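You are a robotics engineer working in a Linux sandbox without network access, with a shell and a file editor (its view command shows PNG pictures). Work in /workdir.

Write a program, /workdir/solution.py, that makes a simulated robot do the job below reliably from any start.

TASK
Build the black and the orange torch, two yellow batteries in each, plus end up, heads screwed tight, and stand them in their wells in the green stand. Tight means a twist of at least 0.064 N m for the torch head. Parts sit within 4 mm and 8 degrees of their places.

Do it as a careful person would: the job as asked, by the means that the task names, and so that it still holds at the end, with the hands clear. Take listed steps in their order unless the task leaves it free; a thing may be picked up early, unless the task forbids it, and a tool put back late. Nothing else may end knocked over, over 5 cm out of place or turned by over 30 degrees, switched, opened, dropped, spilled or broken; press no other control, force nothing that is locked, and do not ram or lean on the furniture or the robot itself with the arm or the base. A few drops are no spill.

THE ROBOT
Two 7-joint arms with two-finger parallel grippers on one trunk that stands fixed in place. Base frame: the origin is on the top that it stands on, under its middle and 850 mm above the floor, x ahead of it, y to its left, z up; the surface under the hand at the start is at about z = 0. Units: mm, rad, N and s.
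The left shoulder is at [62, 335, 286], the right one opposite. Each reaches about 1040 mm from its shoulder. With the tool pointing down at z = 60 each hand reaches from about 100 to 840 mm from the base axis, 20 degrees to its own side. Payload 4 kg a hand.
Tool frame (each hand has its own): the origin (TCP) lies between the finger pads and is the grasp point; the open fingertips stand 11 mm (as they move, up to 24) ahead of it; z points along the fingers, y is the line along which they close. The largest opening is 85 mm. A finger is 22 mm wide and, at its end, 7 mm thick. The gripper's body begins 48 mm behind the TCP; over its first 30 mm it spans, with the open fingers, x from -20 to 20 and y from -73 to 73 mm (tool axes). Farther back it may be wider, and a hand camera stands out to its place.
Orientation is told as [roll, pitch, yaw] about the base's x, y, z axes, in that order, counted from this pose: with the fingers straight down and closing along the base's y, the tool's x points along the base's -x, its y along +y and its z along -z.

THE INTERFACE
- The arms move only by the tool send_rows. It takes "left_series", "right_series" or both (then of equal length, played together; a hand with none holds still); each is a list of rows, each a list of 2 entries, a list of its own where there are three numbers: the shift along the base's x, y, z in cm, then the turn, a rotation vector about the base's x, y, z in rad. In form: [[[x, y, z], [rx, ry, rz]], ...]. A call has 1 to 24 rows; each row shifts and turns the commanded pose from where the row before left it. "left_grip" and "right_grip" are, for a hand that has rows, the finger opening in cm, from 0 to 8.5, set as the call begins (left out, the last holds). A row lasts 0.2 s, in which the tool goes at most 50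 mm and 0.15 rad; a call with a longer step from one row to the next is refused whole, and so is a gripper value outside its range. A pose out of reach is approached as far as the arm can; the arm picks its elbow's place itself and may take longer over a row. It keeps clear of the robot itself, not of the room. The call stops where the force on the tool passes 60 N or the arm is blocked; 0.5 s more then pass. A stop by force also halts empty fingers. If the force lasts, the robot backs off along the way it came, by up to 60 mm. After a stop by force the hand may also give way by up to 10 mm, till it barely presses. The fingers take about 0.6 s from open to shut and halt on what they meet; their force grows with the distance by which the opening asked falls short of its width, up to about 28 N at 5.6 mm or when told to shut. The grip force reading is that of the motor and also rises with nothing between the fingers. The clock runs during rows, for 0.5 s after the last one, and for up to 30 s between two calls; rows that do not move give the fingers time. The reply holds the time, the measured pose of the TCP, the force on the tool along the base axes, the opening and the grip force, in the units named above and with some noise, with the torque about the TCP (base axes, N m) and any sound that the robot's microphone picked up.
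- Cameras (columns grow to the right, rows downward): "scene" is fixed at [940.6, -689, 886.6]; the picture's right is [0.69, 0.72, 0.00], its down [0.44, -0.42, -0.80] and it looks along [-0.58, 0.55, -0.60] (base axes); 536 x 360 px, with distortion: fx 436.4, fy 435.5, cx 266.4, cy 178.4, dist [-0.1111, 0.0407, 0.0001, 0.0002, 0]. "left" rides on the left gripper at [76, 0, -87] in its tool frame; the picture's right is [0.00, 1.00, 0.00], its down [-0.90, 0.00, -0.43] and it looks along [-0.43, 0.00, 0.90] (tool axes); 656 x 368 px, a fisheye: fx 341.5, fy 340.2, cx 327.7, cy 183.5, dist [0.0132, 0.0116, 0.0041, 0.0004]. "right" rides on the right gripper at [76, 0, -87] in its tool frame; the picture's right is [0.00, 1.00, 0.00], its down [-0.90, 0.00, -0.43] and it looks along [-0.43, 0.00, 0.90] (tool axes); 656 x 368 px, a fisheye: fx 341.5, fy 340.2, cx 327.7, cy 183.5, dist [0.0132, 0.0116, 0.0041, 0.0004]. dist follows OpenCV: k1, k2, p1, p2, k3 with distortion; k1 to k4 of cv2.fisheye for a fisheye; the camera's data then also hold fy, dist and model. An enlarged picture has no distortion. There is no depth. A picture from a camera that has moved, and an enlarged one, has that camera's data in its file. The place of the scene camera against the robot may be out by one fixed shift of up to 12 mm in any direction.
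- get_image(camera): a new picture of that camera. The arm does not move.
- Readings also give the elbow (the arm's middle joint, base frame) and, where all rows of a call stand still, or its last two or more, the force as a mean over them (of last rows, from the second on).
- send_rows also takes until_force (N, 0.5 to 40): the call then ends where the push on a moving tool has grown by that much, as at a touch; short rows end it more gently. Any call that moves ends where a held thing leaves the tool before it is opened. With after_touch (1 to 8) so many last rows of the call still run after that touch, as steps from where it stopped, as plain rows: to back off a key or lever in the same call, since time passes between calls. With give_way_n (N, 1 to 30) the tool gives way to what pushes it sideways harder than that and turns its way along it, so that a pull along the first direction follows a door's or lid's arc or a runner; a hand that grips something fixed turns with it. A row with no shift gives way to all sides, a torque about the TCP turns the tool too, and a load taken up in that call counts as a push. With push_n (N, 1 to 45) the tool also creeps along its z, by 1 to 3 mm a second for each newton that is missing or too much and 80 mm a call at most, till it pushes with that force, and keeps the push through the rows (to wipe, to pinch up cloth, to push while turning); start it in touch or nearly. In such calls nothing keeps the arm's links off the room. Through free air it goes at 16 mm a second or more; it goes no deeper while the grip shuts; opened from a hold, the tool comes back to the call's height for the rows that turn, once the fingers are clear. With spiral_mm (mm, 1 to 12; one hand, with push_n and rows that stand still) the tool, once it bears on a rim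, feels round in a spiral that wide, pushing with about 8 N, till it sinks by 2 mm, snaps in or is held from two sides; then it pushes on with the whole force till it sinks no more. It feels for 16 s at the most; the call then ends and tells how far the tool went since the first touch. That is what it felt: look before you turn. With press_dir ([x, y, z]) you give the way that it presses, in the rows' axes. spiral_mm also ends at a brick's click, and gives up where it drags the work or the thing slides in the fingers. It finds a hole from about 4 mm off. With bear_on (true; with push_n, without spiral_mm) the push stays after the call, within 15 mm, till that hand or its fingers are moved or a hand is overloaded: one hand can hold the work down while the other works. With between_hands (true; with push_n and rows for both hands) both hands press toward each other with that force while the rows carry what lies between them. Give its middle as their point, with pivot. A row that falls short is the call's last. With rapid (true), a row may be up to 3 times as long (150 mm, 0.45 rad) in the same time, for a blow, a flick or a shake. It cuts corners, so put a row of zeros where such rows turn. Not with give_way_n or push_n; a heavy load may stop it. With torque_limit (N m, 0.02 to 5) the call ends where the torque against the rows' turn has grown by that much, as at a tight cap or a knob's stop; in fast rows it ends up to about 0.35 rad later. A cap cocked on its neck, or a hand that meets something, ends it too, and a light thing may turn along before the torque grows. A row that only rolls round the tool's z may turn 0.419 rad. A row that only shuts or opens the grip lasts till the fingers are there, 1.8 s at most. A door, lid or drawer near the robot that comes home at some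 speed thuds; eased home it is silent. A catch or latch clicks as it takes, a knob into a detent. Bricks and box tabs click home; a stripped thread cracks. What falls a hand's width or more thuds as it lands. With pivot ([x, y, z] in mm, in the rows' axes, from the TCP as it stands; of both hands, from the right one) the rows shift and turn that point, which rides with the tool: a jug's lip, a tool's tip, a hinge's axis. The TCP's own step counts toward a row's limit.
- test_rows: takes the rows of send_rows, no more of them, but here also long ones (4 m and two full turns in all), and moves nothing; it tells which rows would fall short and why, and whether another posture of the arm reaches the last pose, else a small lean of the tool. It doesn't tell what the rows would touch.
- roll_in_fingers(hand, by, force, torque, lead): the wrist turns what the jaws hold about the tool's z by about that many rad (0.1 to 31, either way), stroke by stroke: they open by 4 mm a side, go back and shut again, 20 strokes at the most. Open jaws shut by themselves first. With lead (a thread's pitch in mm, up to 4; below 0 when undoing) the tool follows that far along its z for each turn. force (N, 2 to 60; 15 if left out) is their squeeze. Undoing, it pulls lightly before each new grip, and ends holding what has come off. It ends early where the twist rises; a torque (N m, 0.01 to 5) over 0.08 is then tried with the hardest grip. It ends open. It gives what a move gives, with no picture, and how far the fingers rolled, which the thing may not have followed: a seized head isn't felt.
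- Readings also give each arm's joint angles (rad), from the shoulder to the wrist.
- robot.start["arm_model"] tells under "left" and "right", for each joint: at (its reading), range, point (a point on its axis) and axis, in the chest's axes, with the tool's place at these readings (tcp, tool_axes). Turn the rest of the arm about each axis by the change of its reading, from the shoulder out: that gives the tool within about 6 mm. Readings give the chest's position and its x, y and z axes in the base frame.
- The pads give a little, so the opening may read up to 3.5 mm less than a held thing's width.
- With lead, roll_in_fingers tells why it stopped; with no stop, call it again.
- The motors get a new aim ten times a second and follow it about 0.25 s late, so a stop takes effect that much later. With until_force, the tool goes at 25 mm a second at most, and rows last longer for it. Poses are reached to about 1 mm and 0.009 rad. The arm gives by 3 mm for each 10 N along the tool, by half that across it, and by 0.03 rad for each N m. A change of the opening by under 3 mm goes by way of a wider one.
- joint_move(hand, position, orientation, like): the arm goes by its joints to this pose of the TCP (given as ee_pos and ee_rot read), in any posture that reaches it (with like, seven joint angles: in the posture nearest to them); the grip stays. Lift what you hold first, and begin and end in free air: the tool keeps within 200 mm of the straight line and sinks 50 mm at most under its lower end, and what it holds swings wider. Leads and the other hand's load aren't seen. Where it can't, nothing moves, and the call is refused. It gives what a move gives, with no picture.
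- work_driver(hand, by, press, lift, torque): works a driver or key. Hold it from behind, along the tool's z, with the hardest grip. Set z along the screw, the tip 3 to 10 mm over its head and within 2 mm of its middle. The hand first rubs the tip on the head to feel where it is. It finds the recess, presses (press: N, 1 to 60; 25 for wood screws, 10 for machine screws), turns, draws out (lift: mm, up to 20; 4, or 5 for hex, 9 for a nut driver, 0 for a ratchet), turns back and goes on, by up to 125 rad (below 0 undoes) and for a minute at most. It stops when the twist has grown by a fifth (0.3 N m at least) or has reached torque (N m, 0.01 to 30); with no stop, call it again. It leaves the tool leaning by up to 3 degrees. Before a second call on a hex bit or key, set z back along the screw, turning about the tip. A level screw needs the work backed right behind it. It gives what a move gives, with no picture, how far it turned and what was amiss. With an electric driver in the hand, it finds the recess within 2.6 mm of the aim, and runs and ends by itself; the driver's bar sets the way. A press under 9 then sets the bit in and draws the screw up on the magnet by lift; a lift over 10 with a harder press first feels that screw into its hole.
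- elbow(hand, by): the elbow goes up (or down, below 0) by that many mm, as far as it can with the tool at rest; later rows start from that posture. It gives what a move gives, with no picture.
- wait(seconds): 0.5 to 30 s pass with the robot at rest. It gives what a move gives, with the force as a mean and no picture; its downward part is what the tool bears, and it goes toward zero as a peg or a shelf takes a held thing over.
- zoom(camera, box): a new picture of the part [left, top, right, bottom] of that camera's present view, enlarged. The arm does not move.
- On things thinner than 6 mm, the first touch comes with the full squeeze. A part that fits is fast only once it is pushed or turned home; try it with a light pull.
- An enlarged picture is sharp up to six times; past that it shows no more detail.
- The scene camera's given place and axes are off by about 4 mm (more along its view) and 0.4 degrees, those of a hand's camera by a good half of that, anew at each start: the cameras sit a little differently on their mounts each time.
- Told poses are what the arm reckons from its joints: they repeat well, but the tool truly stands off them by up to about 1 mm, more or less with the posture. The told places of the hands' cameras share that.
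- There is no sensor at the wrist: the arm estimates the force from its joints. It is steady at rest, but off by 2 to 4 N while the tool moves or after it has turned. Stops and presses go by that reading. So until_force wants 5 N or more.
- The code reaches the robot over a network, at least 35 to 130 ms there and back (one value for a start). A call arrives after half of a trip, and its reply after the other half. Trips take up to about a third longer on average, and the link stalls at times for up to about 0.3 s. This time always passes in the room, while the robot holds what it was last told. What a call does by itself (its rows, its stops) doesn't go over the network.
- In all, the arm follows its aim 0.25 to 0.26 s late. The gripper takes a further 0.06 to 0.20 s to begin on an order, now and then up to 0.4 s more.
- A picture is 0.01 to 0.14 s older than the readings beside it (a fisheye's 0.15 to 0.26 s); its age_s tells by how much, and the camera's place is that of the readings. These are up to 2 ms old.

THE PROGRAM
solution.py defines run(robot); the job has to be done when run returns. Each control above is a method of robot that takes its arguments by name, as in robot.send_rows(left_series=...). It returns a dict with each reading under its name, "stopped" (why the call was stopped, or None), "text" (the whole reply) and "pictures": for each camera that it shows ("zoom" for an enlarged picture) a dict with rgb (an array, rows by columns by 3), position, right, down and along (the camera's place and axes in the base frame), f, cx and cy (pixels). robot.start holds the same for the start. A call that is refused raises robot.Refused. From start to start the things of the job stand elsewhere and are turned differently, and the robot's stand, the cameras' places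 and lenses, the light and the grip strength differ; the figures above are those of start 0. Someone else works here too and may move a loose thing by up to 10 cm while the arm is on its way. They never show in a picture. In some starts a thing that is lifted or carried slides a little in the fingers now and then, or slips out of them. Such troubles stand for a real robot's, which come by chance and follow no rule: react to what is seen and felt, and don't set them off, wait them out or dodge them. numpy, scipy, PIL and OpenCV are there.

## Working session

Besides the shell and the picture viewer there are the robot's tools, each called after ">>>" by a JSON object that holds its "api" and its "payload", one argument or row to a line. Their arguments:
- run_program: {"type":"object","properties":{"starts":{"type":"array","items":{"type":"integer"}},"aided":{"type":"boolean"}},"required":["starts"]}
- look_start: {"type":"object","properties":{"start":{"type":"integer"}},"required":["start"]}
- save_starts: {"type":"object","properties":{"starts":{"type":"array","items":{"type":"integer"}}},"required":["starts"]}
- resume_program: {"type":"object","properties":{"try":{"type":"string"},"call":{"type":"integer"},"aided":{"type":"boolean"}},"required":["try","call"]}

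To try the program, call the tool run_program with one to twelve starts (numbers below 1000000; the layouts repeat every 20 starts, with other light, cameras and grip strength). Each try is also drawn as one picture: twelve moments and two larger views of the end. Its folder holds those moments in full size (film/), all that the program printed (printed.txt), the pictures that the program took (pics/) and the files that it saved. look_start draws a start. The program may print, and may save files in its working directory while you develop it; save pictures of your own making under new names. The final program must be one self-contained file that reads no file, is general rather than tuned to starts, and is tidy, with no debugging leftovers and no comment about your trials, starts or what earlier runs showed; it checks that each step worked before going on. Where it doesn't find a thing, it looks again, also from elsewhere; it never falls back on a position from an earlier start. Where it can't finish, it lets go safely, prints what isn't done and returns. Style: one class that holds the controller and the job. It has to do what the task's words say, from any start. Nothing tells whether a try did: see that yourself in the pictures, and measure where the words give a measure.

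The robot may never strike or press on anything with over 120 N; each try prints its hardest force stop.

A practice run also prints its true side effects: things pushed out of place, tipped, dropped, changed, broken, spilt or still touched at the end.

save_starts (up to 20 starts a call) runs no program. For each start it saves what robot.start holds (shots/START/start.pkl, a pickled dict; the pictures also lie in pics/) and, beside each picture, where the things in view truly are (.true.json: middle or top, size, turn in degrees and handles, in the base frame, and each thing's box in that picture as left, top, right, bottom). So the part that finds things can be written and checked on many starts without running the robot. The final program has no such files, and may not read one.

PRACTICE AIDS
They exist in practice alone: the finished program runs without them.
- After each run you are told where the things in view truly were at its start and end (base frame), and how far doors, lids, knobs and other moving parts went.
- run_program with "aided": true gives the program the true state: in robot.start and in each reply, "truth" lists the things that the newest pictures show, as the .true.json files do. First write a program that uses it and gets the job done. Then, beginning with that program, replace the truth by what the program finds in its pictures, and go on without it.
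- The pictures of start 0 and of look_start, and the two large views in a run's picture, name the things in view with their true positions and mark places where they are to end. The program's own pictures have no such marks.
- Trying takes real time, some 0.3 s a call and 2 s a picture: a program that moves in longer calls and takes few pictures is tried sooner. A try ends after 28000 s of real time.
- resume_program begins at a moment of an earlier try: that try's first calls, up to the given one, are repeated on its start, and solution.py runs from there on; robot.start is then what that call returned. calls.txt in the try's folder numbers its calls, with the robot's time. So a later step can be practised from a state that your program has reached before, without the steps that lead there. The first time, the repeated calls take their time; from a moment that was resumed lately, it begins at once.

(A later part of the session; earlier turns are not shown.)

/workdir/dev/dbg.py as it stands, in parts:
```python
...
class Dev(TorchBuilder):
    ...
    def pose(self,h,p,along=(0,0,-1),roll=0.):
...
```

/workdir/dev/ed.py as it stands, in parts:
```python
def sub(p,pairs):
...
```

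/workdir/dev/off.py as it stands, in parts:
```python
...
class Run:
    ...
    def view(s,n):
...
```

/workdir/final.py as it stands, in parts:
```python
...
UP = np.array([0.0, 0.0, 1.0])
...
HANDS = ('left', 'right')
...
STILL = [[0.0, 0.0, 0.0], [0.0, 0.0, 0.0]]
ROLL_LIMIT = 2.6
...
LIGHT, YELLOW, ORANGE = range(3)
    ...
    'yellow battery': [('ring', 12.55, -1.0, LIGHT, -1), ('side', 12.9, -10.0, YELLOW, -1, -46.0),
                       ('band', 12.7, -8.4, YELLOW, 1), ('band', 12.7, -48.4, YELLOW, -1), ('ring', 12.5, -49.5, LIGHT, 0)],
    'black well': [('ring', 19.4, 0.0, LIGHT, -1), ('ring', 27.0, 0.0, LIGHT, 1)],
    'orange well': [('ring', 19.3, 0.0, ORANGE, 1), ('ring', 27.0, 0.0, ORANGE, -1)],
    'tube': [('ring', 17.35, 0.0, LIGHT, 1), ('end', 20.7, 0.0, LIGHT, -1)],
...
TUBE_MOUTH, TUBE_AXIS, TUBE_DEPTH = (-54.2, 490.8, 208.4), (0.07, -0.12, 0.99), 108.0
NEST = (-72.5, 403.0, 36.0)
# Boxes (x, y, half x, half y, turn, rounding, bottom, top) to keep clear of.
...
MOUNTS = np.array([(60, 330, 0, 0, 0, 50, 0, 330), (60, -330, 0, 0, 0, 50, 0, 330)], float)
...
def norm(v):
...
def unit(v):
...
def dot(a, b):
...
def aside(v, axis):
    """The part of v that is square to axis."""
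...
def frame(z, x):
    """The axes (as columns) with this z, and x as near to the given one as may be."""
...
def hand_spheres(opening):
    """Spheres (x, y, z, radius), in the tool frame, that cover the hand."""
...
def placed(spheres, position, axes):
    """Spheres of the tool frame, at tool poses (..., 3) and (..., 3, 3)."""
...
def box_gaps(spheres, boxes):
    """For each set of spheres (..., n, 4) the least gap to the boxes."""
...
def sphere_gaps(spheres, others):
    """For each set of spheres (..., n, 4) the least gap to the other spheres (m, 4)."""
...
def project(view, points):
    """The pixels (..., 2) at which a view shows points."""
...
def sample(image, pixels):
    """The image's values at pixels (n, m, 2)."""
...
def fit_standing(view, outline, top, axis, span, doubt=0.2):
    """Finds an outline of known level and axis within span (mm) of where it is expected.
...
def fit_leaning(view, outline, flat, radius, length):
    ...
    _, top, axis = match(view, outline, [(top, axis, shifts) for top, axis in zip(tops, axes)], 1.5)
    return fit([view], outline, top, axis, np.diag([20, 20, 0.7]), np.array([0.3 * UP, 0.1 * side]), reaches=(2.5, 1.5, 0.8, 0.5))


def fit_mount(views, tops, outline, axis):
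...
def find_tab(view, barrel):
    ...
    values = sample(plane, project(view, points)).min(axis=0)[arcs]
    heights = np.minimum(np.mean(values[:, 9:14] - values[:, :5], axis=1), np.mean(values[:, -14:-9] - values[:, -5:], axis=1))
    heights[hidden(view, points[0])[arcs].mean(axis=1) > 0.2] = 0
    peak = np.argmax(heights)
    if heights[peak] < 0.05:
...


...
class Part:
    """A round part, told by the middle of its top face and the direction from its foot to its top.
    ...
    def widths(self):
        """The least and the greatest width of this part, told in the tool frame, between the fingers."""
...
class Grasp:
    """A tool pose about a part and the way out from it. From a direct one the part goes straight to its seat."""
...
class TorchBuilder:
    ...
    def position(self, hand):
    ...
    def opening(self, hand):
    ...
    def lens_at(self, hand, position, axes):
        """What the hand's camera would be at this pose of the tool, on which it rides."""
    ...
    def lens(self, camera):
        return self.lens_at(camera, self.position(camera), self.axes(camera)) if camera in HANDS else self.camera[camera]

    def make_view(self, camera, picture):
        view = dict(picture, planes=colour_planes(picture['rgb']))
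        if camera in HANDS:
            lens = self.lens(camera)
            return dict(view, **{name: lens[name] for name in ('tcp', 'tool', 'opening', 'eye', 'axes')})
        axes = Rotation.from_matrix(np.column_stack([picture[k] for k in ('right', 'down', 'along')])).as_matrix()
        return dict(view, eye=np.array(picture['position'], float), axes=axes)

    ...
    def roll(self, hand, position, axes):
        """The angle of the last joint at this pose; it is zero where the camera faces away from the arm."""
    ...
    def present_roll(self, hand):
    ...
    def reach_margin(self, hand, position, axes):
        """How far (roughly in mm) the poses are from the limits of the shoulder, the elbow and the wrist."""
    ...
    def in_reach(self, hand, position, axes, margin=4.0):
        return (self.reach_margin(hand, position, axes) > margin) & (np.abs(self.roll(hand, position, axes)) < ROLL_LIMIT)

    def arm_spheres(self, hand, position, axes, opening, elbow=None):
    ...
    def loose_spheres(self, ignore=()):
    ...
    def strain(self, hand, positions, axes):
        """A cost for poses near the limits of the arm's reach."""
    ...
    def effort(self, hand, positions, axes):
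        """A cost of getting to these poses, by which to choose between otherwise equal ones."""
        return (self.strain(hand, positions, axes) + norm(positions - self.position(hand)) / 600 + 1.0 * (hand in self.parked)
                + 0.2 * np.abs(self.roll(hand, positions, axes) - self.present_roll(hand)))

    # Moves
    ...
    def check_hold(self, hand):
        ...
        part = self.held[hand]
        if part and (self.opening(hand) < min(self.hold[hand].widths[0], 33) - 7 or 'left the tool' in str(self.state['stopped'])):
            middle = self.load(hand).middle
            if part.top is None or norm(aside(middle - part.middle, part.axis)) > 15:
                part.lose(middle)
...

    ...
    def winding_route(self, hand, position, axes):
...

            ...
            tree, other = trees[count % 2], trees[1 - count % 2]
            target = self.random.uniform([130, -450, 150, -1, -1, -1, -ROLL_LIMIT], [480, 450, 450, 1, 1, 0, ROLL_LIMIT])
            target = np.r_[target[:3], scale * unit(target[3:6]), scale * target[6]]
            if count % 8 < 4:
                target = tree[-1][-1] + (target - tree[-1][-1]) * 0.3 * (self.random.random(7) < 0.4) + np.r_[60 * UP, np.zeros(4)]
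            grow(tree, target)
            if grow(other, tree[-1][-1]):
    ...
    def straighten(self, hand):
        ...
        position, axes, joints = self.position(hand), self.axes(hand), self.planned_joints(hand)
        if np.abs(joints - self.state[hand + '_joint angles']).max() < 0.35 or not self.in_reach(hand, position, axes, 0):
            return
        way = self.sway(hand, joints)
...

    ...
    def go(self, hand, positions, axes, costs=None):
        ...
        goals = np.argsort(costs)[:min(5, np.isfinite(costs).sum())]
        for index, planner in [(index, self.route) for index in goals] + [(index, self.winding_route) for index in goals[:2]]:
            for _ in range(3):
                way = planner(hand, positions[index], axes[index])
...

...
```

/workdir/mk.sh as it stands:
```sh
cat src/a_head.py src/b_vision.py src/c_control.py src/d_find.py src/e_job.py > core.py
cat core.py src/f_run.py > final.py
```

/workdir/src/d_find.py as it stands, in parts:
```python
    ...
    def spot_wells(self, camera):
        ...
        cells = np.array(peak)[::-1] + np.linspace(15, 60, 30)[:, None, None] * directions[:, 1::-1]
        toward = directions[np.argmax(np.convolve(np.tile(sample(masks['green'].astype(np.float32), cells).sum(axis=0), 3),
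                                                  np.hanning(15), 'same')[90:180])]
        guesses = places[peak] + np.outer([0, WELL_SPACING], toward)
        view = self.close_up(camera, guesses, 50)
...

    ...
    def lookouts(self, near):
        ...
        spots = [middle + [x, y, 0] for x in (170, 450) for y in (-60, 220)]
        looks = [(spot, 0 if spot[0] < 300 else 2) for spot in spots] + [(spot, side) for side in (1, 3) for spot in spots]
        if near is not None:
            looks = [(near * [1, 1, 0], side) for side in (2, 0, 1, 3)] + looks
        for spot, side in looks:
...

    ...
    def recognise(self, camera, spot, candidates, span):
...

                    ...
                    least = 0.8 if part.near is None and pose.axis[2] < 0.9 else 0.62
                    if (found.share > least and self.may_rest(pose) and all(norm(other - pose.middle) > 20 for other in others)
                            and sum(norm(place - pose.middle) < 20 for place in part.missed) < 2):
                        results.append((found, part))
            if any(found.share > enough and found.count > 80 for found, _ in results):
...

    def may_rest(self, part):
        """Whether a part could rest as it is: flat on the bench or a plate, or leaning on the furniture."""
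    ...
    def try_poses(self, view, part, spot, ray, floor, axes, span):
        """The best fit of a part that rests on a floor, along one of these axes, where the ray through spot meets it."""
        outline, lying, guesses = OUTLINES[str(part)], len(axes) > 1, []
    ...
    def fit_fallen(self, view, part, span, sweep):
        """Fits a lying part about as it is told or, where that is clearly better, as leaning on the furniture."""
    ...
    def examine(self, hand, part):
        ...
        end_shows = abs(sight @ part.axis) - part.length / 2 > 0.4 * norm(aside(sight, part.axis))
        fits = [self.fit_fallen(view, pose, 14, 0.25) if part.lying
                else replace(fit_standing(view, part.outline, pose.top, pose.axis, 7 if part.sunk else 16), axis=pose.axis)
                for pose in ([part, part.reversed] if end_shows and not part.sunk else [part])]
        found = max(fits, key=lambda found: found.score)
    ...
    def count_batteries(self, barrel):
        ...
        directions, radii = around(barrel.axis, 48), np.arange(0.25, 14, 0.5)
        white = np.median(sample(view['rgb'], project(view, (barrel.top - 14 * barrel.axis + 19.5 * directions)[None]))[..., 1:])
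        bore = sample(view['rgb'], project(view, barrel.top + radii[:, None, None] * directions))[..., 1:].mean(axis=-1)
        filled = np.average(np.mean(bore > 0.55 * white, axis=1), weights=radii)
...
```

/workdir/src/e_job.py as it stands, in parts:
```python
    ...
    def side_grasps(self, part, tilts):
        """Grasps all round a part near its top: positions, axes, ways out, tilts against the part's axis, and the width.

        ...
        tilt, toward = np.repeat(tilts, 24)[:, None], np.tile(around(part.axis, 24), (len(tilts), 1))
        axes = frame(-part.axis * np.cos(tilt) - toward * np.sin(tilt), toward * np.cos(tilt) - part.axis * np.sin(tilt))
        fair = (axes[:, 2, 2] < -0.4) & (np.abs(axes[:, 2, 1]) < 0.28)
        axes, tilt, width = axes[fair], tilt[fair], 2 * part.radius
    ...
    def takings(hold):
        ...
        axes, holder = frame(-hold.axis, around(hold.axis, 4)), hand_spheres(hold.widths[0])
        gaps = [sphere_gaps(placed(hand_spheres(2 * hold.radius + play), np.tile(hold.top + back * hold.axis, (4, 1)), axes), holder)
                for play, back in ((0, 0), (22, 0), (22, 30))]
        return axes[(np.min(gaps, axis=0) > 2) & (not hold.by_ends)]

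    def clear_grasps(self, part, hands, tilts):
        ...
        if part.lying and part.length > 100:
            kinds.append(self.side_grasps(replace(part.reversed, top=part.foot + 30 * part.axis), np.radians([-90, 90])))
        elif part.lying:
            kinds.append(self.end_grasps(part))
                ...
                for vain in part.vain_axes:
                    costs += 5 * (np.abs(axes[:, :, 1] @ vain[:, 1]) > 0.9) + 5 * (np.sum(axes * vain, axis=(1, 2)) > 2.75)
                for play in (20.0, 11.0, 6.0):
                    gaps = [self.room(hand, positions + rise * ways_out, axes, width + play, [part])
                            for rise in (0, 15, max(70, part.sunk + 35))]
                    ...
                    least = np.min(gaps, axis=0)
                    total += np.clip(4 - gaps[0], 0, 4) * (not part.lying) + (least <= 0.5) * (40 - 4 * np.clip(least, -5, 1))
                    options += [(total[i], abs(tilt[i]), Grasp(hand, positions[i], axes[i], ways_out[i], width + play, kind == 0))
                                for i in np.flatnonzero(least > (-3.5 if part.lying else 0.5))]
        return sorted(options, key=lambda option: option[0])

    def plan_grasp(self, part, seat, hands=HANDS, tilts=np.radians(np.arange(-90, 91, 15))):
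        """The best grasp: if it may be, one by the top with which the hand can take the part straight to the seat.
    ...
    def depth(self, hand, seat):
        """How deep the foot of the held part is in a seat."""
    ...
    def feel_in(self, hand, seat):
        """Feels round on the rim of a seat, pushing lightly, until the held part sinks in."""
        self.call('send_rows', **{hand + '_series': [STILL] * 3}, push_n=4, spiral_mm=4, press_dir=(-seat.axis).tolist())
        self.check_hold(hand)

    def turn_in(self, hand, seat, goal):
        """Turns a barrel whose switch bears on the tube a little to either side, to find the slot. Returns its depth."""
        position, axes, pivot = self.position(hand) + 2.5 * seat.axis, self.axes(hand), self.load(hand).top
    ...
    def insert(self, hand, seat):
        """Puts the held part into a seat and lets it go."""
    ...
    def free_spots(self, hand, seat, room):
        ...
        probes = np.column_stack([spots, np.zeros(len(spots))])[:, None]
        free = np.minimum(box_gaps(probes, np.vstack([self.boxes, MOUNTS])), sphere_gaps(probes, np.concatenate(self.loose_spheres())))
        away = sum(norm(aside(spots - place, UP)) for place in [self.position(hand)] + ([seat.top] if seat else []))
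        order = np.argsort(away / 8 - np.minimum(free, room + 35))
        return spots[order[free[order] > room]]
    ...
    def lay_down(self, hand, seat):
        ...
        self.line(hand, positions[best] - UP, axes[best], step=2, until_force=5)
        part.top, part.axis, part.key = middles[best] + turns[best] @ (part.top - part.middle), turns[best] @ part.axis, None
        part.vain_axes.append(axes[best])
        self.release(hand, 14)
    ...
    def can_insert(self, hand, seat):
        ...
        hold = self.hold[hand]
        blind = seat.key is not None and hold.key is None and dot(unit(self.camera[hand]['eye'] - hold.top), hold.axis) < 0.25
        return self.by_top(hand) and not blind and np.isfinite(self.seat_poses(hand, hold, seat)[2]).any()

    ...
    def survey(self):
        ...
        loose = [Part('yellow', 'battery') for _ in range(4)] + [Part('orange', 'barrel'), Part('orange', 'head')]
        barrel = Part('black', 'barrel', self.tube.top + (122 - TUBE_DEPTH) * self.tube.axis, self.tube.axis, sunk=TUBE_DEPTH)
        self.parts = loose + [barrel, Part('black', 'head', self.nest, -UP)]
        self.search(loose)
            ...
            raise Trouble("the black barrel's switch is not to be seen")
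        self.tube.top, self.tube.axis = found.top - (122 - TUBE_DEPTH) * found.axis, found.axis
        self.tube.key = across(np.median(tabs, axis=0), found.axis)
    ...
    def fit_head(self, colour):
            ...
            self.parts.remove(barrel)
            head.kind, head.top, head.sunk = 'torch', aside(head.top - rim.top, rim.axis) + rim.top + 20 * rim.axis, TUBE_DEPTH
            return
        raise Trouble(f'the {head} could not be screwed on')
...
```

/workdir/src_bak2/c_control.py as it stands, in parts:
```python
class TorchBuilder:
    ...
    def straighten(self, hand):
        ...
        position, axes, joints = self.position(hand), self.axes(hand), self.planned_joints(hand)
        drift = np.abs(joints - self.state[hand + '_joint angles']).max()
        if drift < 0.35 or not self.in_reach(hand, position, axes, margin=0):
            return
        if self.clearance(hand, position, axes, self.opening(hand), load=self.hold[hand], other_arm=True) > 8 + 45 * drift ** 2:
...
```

```bash
cd /workdir && python3 - <<'E'
import sys; sys.path.insert(0,'dev')
from ed import *
sub('src/a_head.py',[("""                       ('band', 12.7, -8.4, YELLOW, 1), ('band', 12.7, -48.4, YELLOW, -1), ('ring', 12.5, -49.5, LIGHT, 0)],
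""","""                       ('band', 12.7, -8.4, YELLOW, 1), ('band', 12.7, -48.4, YELLOW, -1),
                       ('ring', 12.5, -49.5, LIGHT, 0)],
""")])
sub('src/b_vision.py',[("""np.array([0.3 * UP, 0.1 * side]), reaches=(2.5, 1.5, 0.8, 0.5))
""","""np.array([0.3 * UP, 0.1 * side]),
               reaches=(2.5, 1.5, 0.8, 0.5))
"""),("""    heights = np.minimum(np.mean(values[:, 9:14] - values[:, :5], axis=1), np.mean(values[:, -14:-9] - values[:, -5:], axis=1))
""","""    heights = np.minimum(np.mean(values[:, 9:14] - values[:, :5], axis=1),
                         np.mean(values[:, -14:-9] - values[:, -5:], axis=1))
""")])
sub('src/c_control.py',[("""        return self.lens_at(camera, self.position(camera), self.axes(camera)) if camera in HANDS else self.camera[camera]
""","""        if camera in HANDS:
            return self.lens_at(camera, self.position(camera), self.axes(camera))
        return self.camera[camera]
"""),("""        return (self.reach_margin(hand, position, axes) > margin) & (np.abs(self.roll(hand, position, axes)) < ROLL_LIMIT)
""","""        pose = hand, position, axes
        return (self.reach_margin(*pose) > margin) & (np.abs(self.roll(*pose)) < ROLL_LIMIT)
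"""),("""        return (self.strain(hand, positions, axes) + norm(positions - self.position(hand)) / 600 + 1.0 * (hand in self.parked)
                + 0.2 * np.abs(self.roll(hand, positions, axes) - self.present_roll(hand)))
""","""        return (self.strain(hand, positions, axes) + norm(positions - self.position(hand)) / 600
                + 1.0 * (hand in self.parked) + 0.2 * np.abs(self.roll(hand, positions, axes) - self.present_roll(hand)))
""".replace("""                + 1.0 * (hand in self.parked) + 0.2""","""                + (hand in self.parked) + 0.2""")),
("""        if part and (self.opening(hand) < min(self.hold[hand].widths[0], 33) - 7 or 'left the tool' in str(self.state['stopped'])):
""","""        if part and (self.opening(hand) < min(self.hold[hand].widths[0], 33) - 7
                     or 'left the tool' in str(self.state['stopped'])):
"""),("""            target = self.random.uniform([130, -450, 150, -1, -1, -1, -ROLL_LIMIT], [480, 450, 450, 1, 1, 0, ROLL_LIMIT])
""","""            target = self.random.uniform([130, -450, 150, -1, -1, -1, -ROLL_LIMIT],
                                         [480, 450, 450, 1, 1, 0, ROLL_LIMIT])
"""),("""                target = tree[-1][-1] + (target - tree[-1][-1]) * 0.3 * (self.random.random(7) < 0.4) + np.r_[60 * UP, np.zeros(4)]
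""","""                tip = tree[-1][-1]
                target = tip + (target - tip) * 0.3 * (self.random.random(7) < 0.4) + np.r_[60 * UP, np.zeros(4)]
"""),("""        if np.abs(joints - self.state[hand + '_joint angles']).max() < 0.35 or not self.in_reach(hand, position, axes, 0):
""","""        drift = np.abs(joints - self.state[hand + '_joint angles']).max()
        if drift < 0.35 or not self.in_reach(hand, position, axes, 0):
"""),("""        for index, planner in [(index, self.route) for index in goals] + [(index, self.winding_route) for index in goals[:2]]:
""","""        plans = [(index, self.route) for index in goals] + [(index, self.winding_route) for index in goals[:2]]
        for index, planner in plans:
""")])
sub('src/d_find.py',[("""        toward = directions[np.argmax(np.convolve(np.tile(sample(masks['green'].astype(np.float32), cells).sum(axis=0), 3),
                                                  np.hanning(15), 'same')[90:180])]
""","""        green = sample(masks['green'].astype(np.float32), cells).sum(axis=0)
        toward = directions[np.argmax(np.convolve(np.tile(green, 3), np.hanning(15), 'same')[90:180])]
"""),("""        looks = [(spot, 0 if spot[0] < 300 else 2) for spot in spots] + [(spot, side) for side in (1, 3) for spot in spots]
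""","""        looks = [(spot, 0 if spot[0] < 300 else 2) for spot in spots]
        looks += [(spot, side) for side in (1, 3) for spot in spots]
"""),("""                    if (found.share > least and self.may_rest(pose) and all(norm(other - pose.middle) > 20 for other in others)
""","""                    if (found.share > least and self.may_rest(pose)
                            and all(norm(other - pose.middle) > 20 for other in others)
"""),("""The best fit of a part that rests on a floor, along one of these axes, where the ray through spot meets it.""",
"""The best fit of a part that rests on a floor, along one of these axes, on the ray through spot."""),
("""        fits = [self.fit_fallen(view, pose, 14, 0.25) if part.lying
                else replace(fit_standing(view, part.outline, pose.top, pose.axis, 7 if part.sunk else 16), axis=pose.axis)
""","""        span = 7 if part.sunk else 16
        fits = [self.fit_fallen(view, pose, 14, 0.25) if part.lying
                else replace(fit_standing(view, part.outline, pose.top, pose.axis, span), axis=pose.axis)
"""),("""        white = np.median(sample(view['rgb'], project(view, (barrel.top - 14 * barrel.axis + 19.5 * directions)[None]))[..., 1:])
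""","""        tube = barrel.top - 14 * barrel.axis + 19.5 * directions
        white = np.median(sample(view['rgb'], project(view, tube[None]))[..., 1:])
""")])
sub('src/e_job.py',[("""Grasps all round a part near its top: positions, axes, ways out, tilts against the part's axis, and the width.""",
"""Grasps all round a part near its top: positions, axes, ways out, tilts against its axis, and the width."""),
("""        axes = frame(-part.axis * np.cos(tilt) - toward * np.sin(tilt), toward * np.cos(tilt) - part.axis * np.sin(tilt))
""","""        cos, sin = np.cos(tilt), np.sin(tilt)
        axes = frame(-part.axis * cos - toward * sin, toward * cos - part.axis * sin)
"""),("""        gaps = [sphere_gaps(placed(hand_spheres(2 * hold.radius + play), np.tile(hold.top + back * hold.axis, (4, 1)), axes), holder)
                for play, back in ((0, 0), (22, 0), (22, 30))]
""","""        tops = np.tile(hold.top, (4, 1))
        gaps = [sphere_gaps(placed(hand_spheres(2 * hold.radius + play), tops + back * hold.axis, axes), holder)
                for play, back in ((0, 0), (22, 0), (22, 30))]
"""),("""            kinds.append(self.side_grasps(replace(part.reversed, top=part.foot + 30 * part.axis), np.radians([-90, 90])))
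""","""            shortened = replace(part.reversed, top=part.foot + 30 * part.axis)
            kinds.append(self.side_grasps(shortened, np.radians([-90, 90])))
"""),("""                    costs += 5 * (np.abs(axes[:, :, 1] @ vain[:, 1]) > 0.9) + 5 * (np.sum(axes * vain, axis=(1, 2)) > 2.75)
""","""                    costs += 5 * (np.abs(axes[:, :, 1] @ vain[:, 1]) > 0.9)
                    costs += 5 * (np.sum(axes * vain, axis=(1, 2)) > 2.75)
"""),("""                    total += np.clip(4 - gaps[0], 0, 4) * (not part.lying) + (least <= 0.5) * (40 - 4 * np.clip(least, -5, 1))
                    options += [(total[i], abs(tilt[i]), Grasp(hand, positions[i], axes[i], ways_out[i], width + play, kind == 0))
                                for i in np.flatnonzero(least > (-3.5 if part.lying else 0.5))]
""","""                    total += np.clip(4 - gaps[0], 0, 4) * (not part.lying)
                    total += (least <= 0.5) * (40 - 4 * np.clip(least, -5, 1))
                    for i in np.flatnonzero(least > (-3.5 if part.lying else 0.5)):
                        grasp = Grasp(hand, positions[i], axes[i], ways_out[i], width + play, kind == 0)
                        options.append((total[i], abs(tilt[i]), grasp))
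"""),("""[STILL] * 3}, push_n=4, spiral_mm=4, press_dir=(-seat.axis).tolist())
""","""[STILL] * 3}, push_n=4, spiral_mm=4,
                  press_dir=(-seat.axis).tolist())
"""),("""Turns a barrel whose switch bears on the tube a little to either side, to find the slot. Returns its depth.""",
"""Turns a barrel whose switch bears on the tube to and fro, to find the slot. Returns its depth."""),
("""        free = np.minimum(box_gaps(probes, np.vstack([self.boxes, MOUNTS])), sphere_gaps(probes, np.concatenate(self.loose_spheres())))
""","""        free = np.minimum(box_gaps(probes, np.vstack([self.boxes, MOUNTS])),
                          sphere_gaps(probes, np.concatenate(self.loose_spheres())))
"""),("""        part.top, part.axis, part.key = middles[best] + turns[best] @ (part.top - part.middle), turns[best] @ part.axis, None
""","""        part.top = middles[best] + turns[best] @ (part.top - part.middle)
        part.axis, part.key = turns[best] @ part.axis, None
"""),("""        blind = seat.key is not None and hold.key is None and dot(unit(self.camera[hand]['eye'] - hold.top), hold.axis) < 0.25
""","""        top_shows = dot(unit(self.camera[hand]['eye'] - hold.top), hold.axis) >= 0.25
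        blind = seat.key is not None and hold.key is None and not top_shows
"""),("""        barrel = Part('black', 'barrel', self.tube.top + (122 - TUBE_DEPTH) * self.tube.axis, self.tube.axis, sunk=TUBE_DEPTH)
""","""        barrel = Part('black', 'barrel', self.tube.top + PROUD * self.tube.axis, self.tube.axis, sunk=TUBE_DEPTH)
"""),("found.top - (122 - TUBE_DEPTH) * found.axis","found.top - PROUD * found.axis"),
("""            head.kind, head.top, head.sunk = 'torch', aside(head.top - rim.top, rim.axis) + rim.top + 20 * rim.axis, TUBE_DEPTH
""","""            head.kind, head.sunk = 'torch', TUBE_DEPTH
            head.top = rim.top + aside(head.top - rim.top, rim.axis) + 20 * rim.axis
""")])
sub('src/a_head.py',[("""NEST = (""","""PROUD = 14.0                                    # by so much a barrel stands out of the tube
NEST = (""")])
E
sh mk.sh; awk 'length>120{print FILENAME":"FNR":"length": "$0}' src/*.py; python3 -m pyflakes final.py 2>&1 | head; grep -n "self.nest" final.py; time sh mockall.sh
```

```text
python3.13: No module named pyflakes
670:        self.wells, self.tube, self.nest = {}, None, None
1149:        self.nest = origin + axes @ NEST
1791:        self.parts = loose + [barrel, Part('black', 'head', self.nest, -UP)]
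      1 0 (0, 0) sim 425 calls 196 cpu 5 10 ybat:l-0 ybat:l15 bhea:l-165 bhea:r-0 btor:r15 obar:r15 ybat:r15 ybat:l-0 ohea:l-0 otor:l-15
      1 1 (50, -100) sim 417 calls 192 cpu 5 10 ybat:l15 ybat:l-0 bhea:l-165 bhea:r-0 btor:r-0 obar:r-0 ybat:r15 ybat:l-0 ohea:l-0 otor:r-0
      1 2 (50, -150) sim 421 calls 194 cpu 5 10 ybat:l-0 ybat:l-0 bhea:l-165 bhea:r0 btor:r-0 obar:r-0 ybat:r15 ybat:l-15 ohea:l-0 otor:r-0
      1 3 (0, 0) sim 405 calls 186 cpu 4 10 ybat:l15 ybat:l15 bhea:l-165 bhea:r-0 btor:r15 obar:r-15 ybat:r15 ybat:r30 ohea:r15 otor:r15
      1 4 (50, -50) sim 407 calls 188 cpu 4 10 ybat:l15 ybat:l-0 bhea:l-165 bhea:r0 btor:r15 obar:r15 ybat:r15 ybat:r15 ohea:r15 otor:r-15
      1 5 (0, 0) sim 414 calls 190 cpu 6 10 ybat:l15 ybat:l-0 bhea:l-165 bhea:r0 btor:r15 obar:l-0 ybat:l-0 ybat:l-15 ohea:l15 otor:l15
      1 6 (0, 0) sim 410 calls 189 cpu 5 10 ybat:l-0 ybat:l-0 bhea:l-165 bhea:r0 btor:r15 obar:r-15 ybat:r15 ybat:r30 ohea:r15 otor:r15
      1 7 (50, -100) sim 398 calls 185 cpu 5 10 ybat:l15 ybat:l-0 bhea:l-165 bhea:r-0 btor:r-0 obar:r45 ybat:r15 ybat:r15 ohea:r15 otor:r-0
      1 8 (0, 0) sim 408 calls 189 cpu 5 10 ybat:r-15 ybat:r-15 bhea:r-165 bhea:l0 btor:l-0 obar:l-0 ybat:l15 ybat:l15 ohea:l-0 otor:l-15
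      1 9 (0, 100) sim 414 calls 191 cpu 5 10 ybat:l15 ybat:l-0 bhea:r-165 bhea:l0 btor:l-0 obar:l-0 ybat:l30 ybat:l-0 ohea:l15 otor:l-0
      1 10 (50, 50) sim 421 calls 194 cpu 5 10 ybat:l-0 ybat:r15 bhea:r-165 bhea:l0 btor:l0 obar:l-0 ybat:l15 ybat:l-0 ohea:l-0 otor:l15
      1 11 (0, 0) sim 408 calls 188 cpu 5 10 ybat:l15 ybat:l15 bhea:l-165 bhea:r0 btor:r15 obar:r15 ybat:r-15 ybat:r15 ohea:r15 otor:r15
      1 12 (50, -50) sim 428 calls 196 cpu 5 10 ybat:l-0 ybat:l15 bhea:l-165 bhea:r0 btor:r15 obar:r15 ybat:r15 ybat:l-0 ohea:l-0 otor:l30
      1 13 (50, -50) sim 422 calls 196 cpu 5 10 ybat:r15 ybat:r15 bhea:r-165 bhea:l-0 btor:l-15 obar:l-0 ybat:l-0 ybat:l-0 ohea:l-0 otor:l30
      1 14 (0, -50) sim 407 calls 189 cpu 5 10 ybat:l15 ybat:l-0 bhea:l-165 bhea:r0 btor:r-0 obar:r-15 ybat:l-0 ybat:l-0 ohea:l-0 otor:l-15
      1 15 (50, 0) sim 401 calls 186 cpu 5 10 ybat:l-0 ybat:l-0 bhea:r-165 bhea:l0 btor:l0 obar:l-0 ybat:l-0 ybat:l15 ohea:l-0 otor:l-15
      1 16 (50, -100) sim 419 calls 192 cpu 5 10 ybat:l-0 ybat:l-0 bhea:l-165 bhea:r-0 btor:r0 obar:r15 ybat:r15 ybat:l-0 ohea:l-0 otor:r-0
      1 17 (50, -100) sim 410 calls 188 cpu 6 10 ybat:l15 ybat:l-0 bhea:l-165 bhea:r0 btor:r0 obar:r-0 ybat:r15 ybat:r15 ohea:l-0 otor:r-0
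      1 18 (50, -50) sim 415 calls 193 cpu 5 10 ybat:l-0 ybat:l-0 bhea:l-165 bhea:r0 btor:r15 obar:r-15 ybat:r15 ybat:l-0 ohea:l-0 otor:l30
      1 19 (0, 0) sim 410 calls 188 cpu 5 10 ybat:l-0 ybat:l-0 bhea:l-165 bhea:r-0 btor:r15 obar:r30 ybat:r15 ybat:r30 ohea:r15 otor:r15
real	0m50.664s
user	1m27.740s
sys	0m11.374s
```

```bash
cd /workdir && sh mk.sh && cp final.py solution.py && python3 -c "import solution" && grep -n -i -E "debug|trial|start [0-9]|pickle|open\(|truth" solution.py; wc solution.py
```

```text
 1901 12353 99902 solution.py
```

>>> {"api": "run_program", "payload": {
  "starts": [104,105,106,107,108,109,110,111,112,113,114,115]
}}

```text
start 104: the program ran to its end; ended at 527 s after 317 calls; force stops 0; side effects: none; picture: runs/024_start104/film.png
truly, at the start (base frame, mm): torch barrel middle [388.0, 220.0, 162.0], turned -81.0 degrees; long life battery middle [276.0, 70.0, 25.0], turned -44.0 degrees; long life battery middle [247.0, -125.0, 25.0], turned 55.0 degrees; torch barrel middle [165.0, -126.0, 61.0], turned 114.0 degrees; long life battery middle [284.0, -70.0, 25.0], turned 7.0 degrees; long life battery middle [430.0, -152.0, 25.0], turned -62.0 degrees; torch head middle [373.0, 127.0, 51.0], turned -90.0 degrees; torch head middle [260.0, -195.0, 15.0], turned -99.0 degrees; black torch switch middle [370.0, 215.0, 181.0], slid to -0.0 (shut 0.0, open 7.0); optical fibre middle [422.0, 224.0, 97.0]; optical fibre middle [359.0, 259.0, 106.0]; sprung fixture plate middle [374.0, 195.0, 57.0], slid to -0.0 (shut 0.0, open 4.0); optical fibre middle [399.0, -2.0, 60.0]; limit switch roller lever middle [343.0, 65.0, 26.0], turned to -0.0 degrees (shut 0.0, open 9.0); orange torch switch middle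 [183.0, -119.0, 79.0], slid to 0.0 (shut 0.0, open 7.0); banana plug middle [498.0, 109.0, 6.0], turned -62.0 degrees
truly, at the end (base frame, mm): torch barrel middle [444.0, -233.0, 67.0], turned -134.0 degrees; long life battery middle [444.0, -235.0, 47.0], turned -94.0 degrees; long life battery middle [446.0, -318.0, 97.0], turned 64.0 degrees; torch barrel middle [445.0, -317.0, 67.0], turned -121.0 degrees; long life battery middle [444.0, -235.0, 97.0], turned -19.0 degrees; long life battery middle [446.0, -318.0, 47.0], turned -54.0 degrees; torch head middle [444.0, -234.0, 133.0], turned 140.0 degrees; torch head middle [446.0, -317.0, 133.0], turned -30.0 degrees; tester contact slider middle [280.0, -527.0, 40.0], slid to 30.0 (shut 0.0, open 30.0); battery test button middle [242.0, -520.0, 26.0], slid to -0.0 (shut 0.0, open 3.0); acrylic post middle [145.0, 564.0, 39.0], turned -90.0 degrees; battery tester middle [267.0, -485.0, 24.0], turned -90.0 degrees; acrylic post middle [145.0, 516.0, 39.0], turned -90.0 degrees; blackened torch bulb middle [415.0, -500.0, 19.0], turned -90.0 degrees; post holder middle [145.0, 540.0, 10.0], turned -90.0 degrees; torch head middle [550.0, -488.0, 135.0], turned -87.0 degrees
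truly, parts that move: black torch switch slides from 0 (shut) to 7 (open) mm: -0 at the start, -0 to -0 on the way, -0 at the end; sprung fixture plate slides from 0 (shut) to 4 (open) mm: -0 at the start, -0 to 0.1 on the way, -0 at the end; limit switch roller lever turns from 0 (shut) to 9 (open) degrees: -0 at the start, -0 to -0 on the way, -0 at the end; orange torch switch slides from 0 (shut) to 7 (open) mm: 0 at the start, 0 to 0 on the way, 0 at the end; blue torch switch slides from 0 (shut) to 7 (open) mm: 0 at the start, 0 to 0 on the way, 0 at the end; red torch switch slides from 0 (shut) to 7 (open) mm: 0 at the start, 0 to 0 on the way, 0 at the end; tester contact slider slides from 0 (shut) to 30 (open) mm: 30 at the start, 30 to 30 on the way, 30 at the end; battery test button slides from 0 (shut) to 3 (open) mm: -0 at the start, -0 to -0 on the way, -0 at the end
the yellow battery slipped from the right hand
Both torches are built and stand in their wells.

start 105: the program ran to its end; ended at 560 s after 323 calls; force stops 0; side effects: none; picture: runs/024_start105/film.png
truly, at the start (base frame, mm): torch barrel middle [338.0, 270.0, 162.0], turned -81.0 degrees; long life battery middle [172.0, -122.0, 25.0], turned -176.0 degrees; long life battery middle [244.0, -77.0, 25.0], turned 82.0 degrees; torch barrel middle [83.0, -67.0, 61.0], turned 130.0 degrees; long life battery middle [227.0, 124.0, 25.0], turned -79.0 degrees; long life battery middle [52.0, -186.0, 25.0], turned -12.0 degrees; torch head middle [323.0, 177.0, 51.0], turned -90.0 degrees; torch head middle [192.0, -17.0, 15.0], turned -39.0 degrees; inspection lamp switch middle [475.0, -98.0, 441.0], turned to -18.0 degrees (shut -18.0, open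 18.0); black torch switch middle [320.0, 265.0, 181.0], slid to -0.0 (shut 0.0, open 7.0); optical fibre middle [309.0, 309.0, 106.0]; optical fibre middle [372.0, 274.0, 97.0]; sprung fixture plate middle [324.0, 245.0, 57.0], slid to -0.0 (shut 0.0, open 4.0); torch head middle [500.0, -308.0, 135.0], turned -82.0 degrees; limit switch roller lever middle [293.0, 115.0, 26.0], turned to -0.0 degrees (shut 0.0, open 9.0); torch head middle [500.0, -373.0, 135.0], turned -102.0 degrees
truly, at the end (base frame, mm): torch barrel middle [396.0, -183.0, 67.0], turned -105.0 degrees; long life battery middle [395.0, -269.0, 47.0], turned -167.0 degrees; long life battery middle [397.0, -184.0, 97.0], turned 109.0 degrees; torch barrel middle [395.0, -268.0, 67.0], turned -136.0 degrees; long life battery middle [396.0, -184.0, 47.0], turned -108.0 degrees; long life battery middle [395.0, -269.0, 97.0], turned -11.0 degrees; torch head middle [396.0, -183.0, 133.0], turned -143.0 degrees; torch head middle [395.0, -268.0, 133.0], turned -67.0 degrees; tester contact slider middle [230.0, -477.0, 40.0], slid to 30.0 (shut 0.0, open 30.0); battery test button middle [192.0, -470.0, 26.0], slid to -0.0 (shut 0.0, open 3.0); torch head middle [500.0, -438.0, 135.0], turned -87.0 degrees; blackened torch bulb middle [365.0, -450.0, 19.0], turned -90.0 degrees; acrylic post middle [95.0, 566.0, 39.0], turned -90.0 degrees; acrylic post middle [95.0, 614.0, 39.0], turned -90.0 degrees; green torch switch middle [481.0, -439.0, 87.0], slid to 0.0 (shut 0.0, open 7.0); battery tester middle [217.0, -435.0, 24.0], turned -90.0 degrees
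truly, parts that move: inspection lamp switch turns from -18 (shut) to 18 (open) degrees: -18 at the start, -18 to -18 on the way, -18 at the end; black torch switch slides from 0 (shut) to 7 (open) mm: -0 at the start, -0 to -0 on the way, -0 at the end; sprung fixture plate slides from 0 (shut) to 4 (open) mm: -0 at the start, -0 to 0.1 on the way, -0 at the end; limit switch roller lever turns from 0 (shut) to 9 (open) degrees: -0 at the start, -0 to -0 on the way, -0 at the end; orange torch switch slides from 0 (shut) to 7 (open) mm: 0 at the start, 0 to 0 on the way, -0 at the end; blue torch switch slides from 0 (shut) to 7 (open) mm: 0 at the start, 0 to 0 on the way, 0 at the end; red torch switch slides from 0 (shut) to 7 (open) mm: 0 at the start, 0 to 0 on the way, 0 at the end; tester contact slider slides from 0 (shut) to 30 (open) mm: 30 at the start, 30 to 30 on the way, 30 at the end
Both torches are built and stand in their wells.

start 106: the program ran to its end; ended at 530 s after 312 calls; force stops 0; side effects: none; picture: runs/024_start106/film.png
truly, at the start (base frame, mm): torch barrel middle [338.0, 271.0, 162.0], turned -81.0 degrees; long life battery middle [57.0, -163.0, 25.0], turned 114.0 degrees; long life battery middle [302.0, -149.0, 25.0], turned 4.0 degrees; torch barrel middle [110.0, 34.0, 61.0], turned 146.0 degrees; long life battery middle [266.0, -29.0, 25.0], turned -51.0 degrees; long life battery middle [311.0, -96.0, 25.0], turned -18.0 degrees; torch head middle [323.0, 177.0, 51.0], turned -90.0 degrees; torch head middle [239.0, -112.0, 15.0], turned -76.0 degrees; inspection lamp switch middle [475.0, -98.0, 441.0], turned to -18.0 degrees (shut -18.0, open 18.0); black torch switch middle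 [320.0, 265.0, 181.0], slid to -0.0 (shut 0.0, open 7.0); optical fibre middle [372.0, 274.0, 97.0]; optical fibre middle [308.0, 309.0, 106.0]; torch head middle [500.0, -308.0, 135.0], turned -82.0 degrees; sprung fixture plate middle [324.0, 245.0, 57.0], slid to -0.0 (shut 0.0, open 4.0); torch head middle [500.0, -372.0, 135.0], turned -102.0 degrees; alkaline battery middle [297.0, -246.0, 29.0], turned -40.0 degrees
truly, at the end (base frame, mm): torch barrel middle [395.0, -183.0, 67.0], turned -151.0 degrees; long life battery middle [396.0, -268.0, 97.0], turned -17.0 degrees; long life battery middle [396.0, -268.0, 47.0], turned 28.0 degrees; torch barrel middle [395.0, -267.0, 67.0], turned -120.0 degrees; long life battery middle [395.0, -185.0, 47.0], turned -72.0 degrees; long life battery middle [395.0, -185.0, 97.0], turned -58.0 degrees; torch head middle [395.0, -184.0, 133.0], turned 171.0 degrees; torch head middle [396.0, -267.0, 133.0], turned -174.0 degrees; tester contact slider middle [230.0, -477.0, 40.0], slid to 30.0 (shut 0.0, open 30.0); battery test button middle [192.0, -470.0, 26.0], slid to -0.0 (shut 0.0, open 3.0); torch head middle [500.0, -438.0, 135.0], turned -87.0 degrees; blackened torch bulb middle [365.0, -450.0, 19.0], turned -90.0 degrees; acrylic post middle [95.0, 566.0, 39.0], turned -90.0 degrees; acrylic post middle [95.0, 614.0, 39.0], turned -90.0 degrees; battery tester middle [218.0, -435.0, 24.0], turned -90.0 degrees; optical fibre middle [308.0, 309.0, 106.0]
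truly, parts that move: inspection lamp switch turns from -18 (shut) to 18 (open) degrees: -18 at the start, -18 to -18 on the way, -18 at the end; black torch switch slides from 0 (shut) to 7 (open) mm: -0 at the start, -0 to -0 on the way, -0 at the end; sprung fixture plate slides from 0 (shut) to 4 (open) mm: -0 at the start, -0 to 0.1 on the way, -0 at the end; orange torch switch slides from 0 (shut) to 7 (open) mm: 0 at the start, 0 to 0 on the way, -0 at the end; blue torch switch slides from 0 (shut) to 7 (open) mm: 0 at the start, 0 to 0 on the way, 0 at the end; red torch switch slides from 0 (shut) to 7 (open) mm: 0 at the start, 0 to 0 on the way, 0 at the end; tester contact slider slides from 0 (shut) to 30 (open) mm: 30 at the start, 30 to 30 on the way, 30 at the end; battery test button slides from 0 (shut) to 3 (open) mm: -0 at the start, -0 to -0 on the way, -0 at the end
Both torches are built and stand in their wells.

start 107: the program ran to its end; ended at 514 s after 316 calls; force stops 0; side effects: none; picture: runs/024_start107/film.png
truly, at the start (base frame, mm): torch barrel middle [388.0, 170.0, 162.0], turned -81.0 degrees; long life battery middle [311.0, -90.0, 25.0], turned 112.0 degrees; long life battery middle [320.0, -242.0, 25.0], turned -50.0 degrees; torch barrel middle [132.0, -226.0, 61.0], turned 130.0 degrees; long life battery middle [145.0, -113.0, 25.0], turned -26.0 degrees; long life battery middle [262.0, 66.0, 25.0], turned 155.0 degrees; torch head middle [373.0, 77.0, 51.0], turned -90.0 degrees; torch head middle [263.0, -176.0, 15.0], turned -89.0 degrees; black torch switch middle [370.0, 165.0, 181.0], slid to -0.0 (shut 0.0, open 7.0); optical fibre middle [422.0, 174.0, 97.0]; optical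 fibre middle [359.0, 209.0, 106.0]; torch head middle [550.0, -408.0, 135.0], turned -82.0 degrees; sprung fixture plate middle [374.0, 145.0, 57.0], slid to -0.0 (shut 0.0, open 4.0); banana plug middle [498.0, 59.0, 6.0], turned -62.0 degrees; optical fibre middle [399.0, -52.0, 60.0]; black test lead middle [635.0, 6.0, 8.0]
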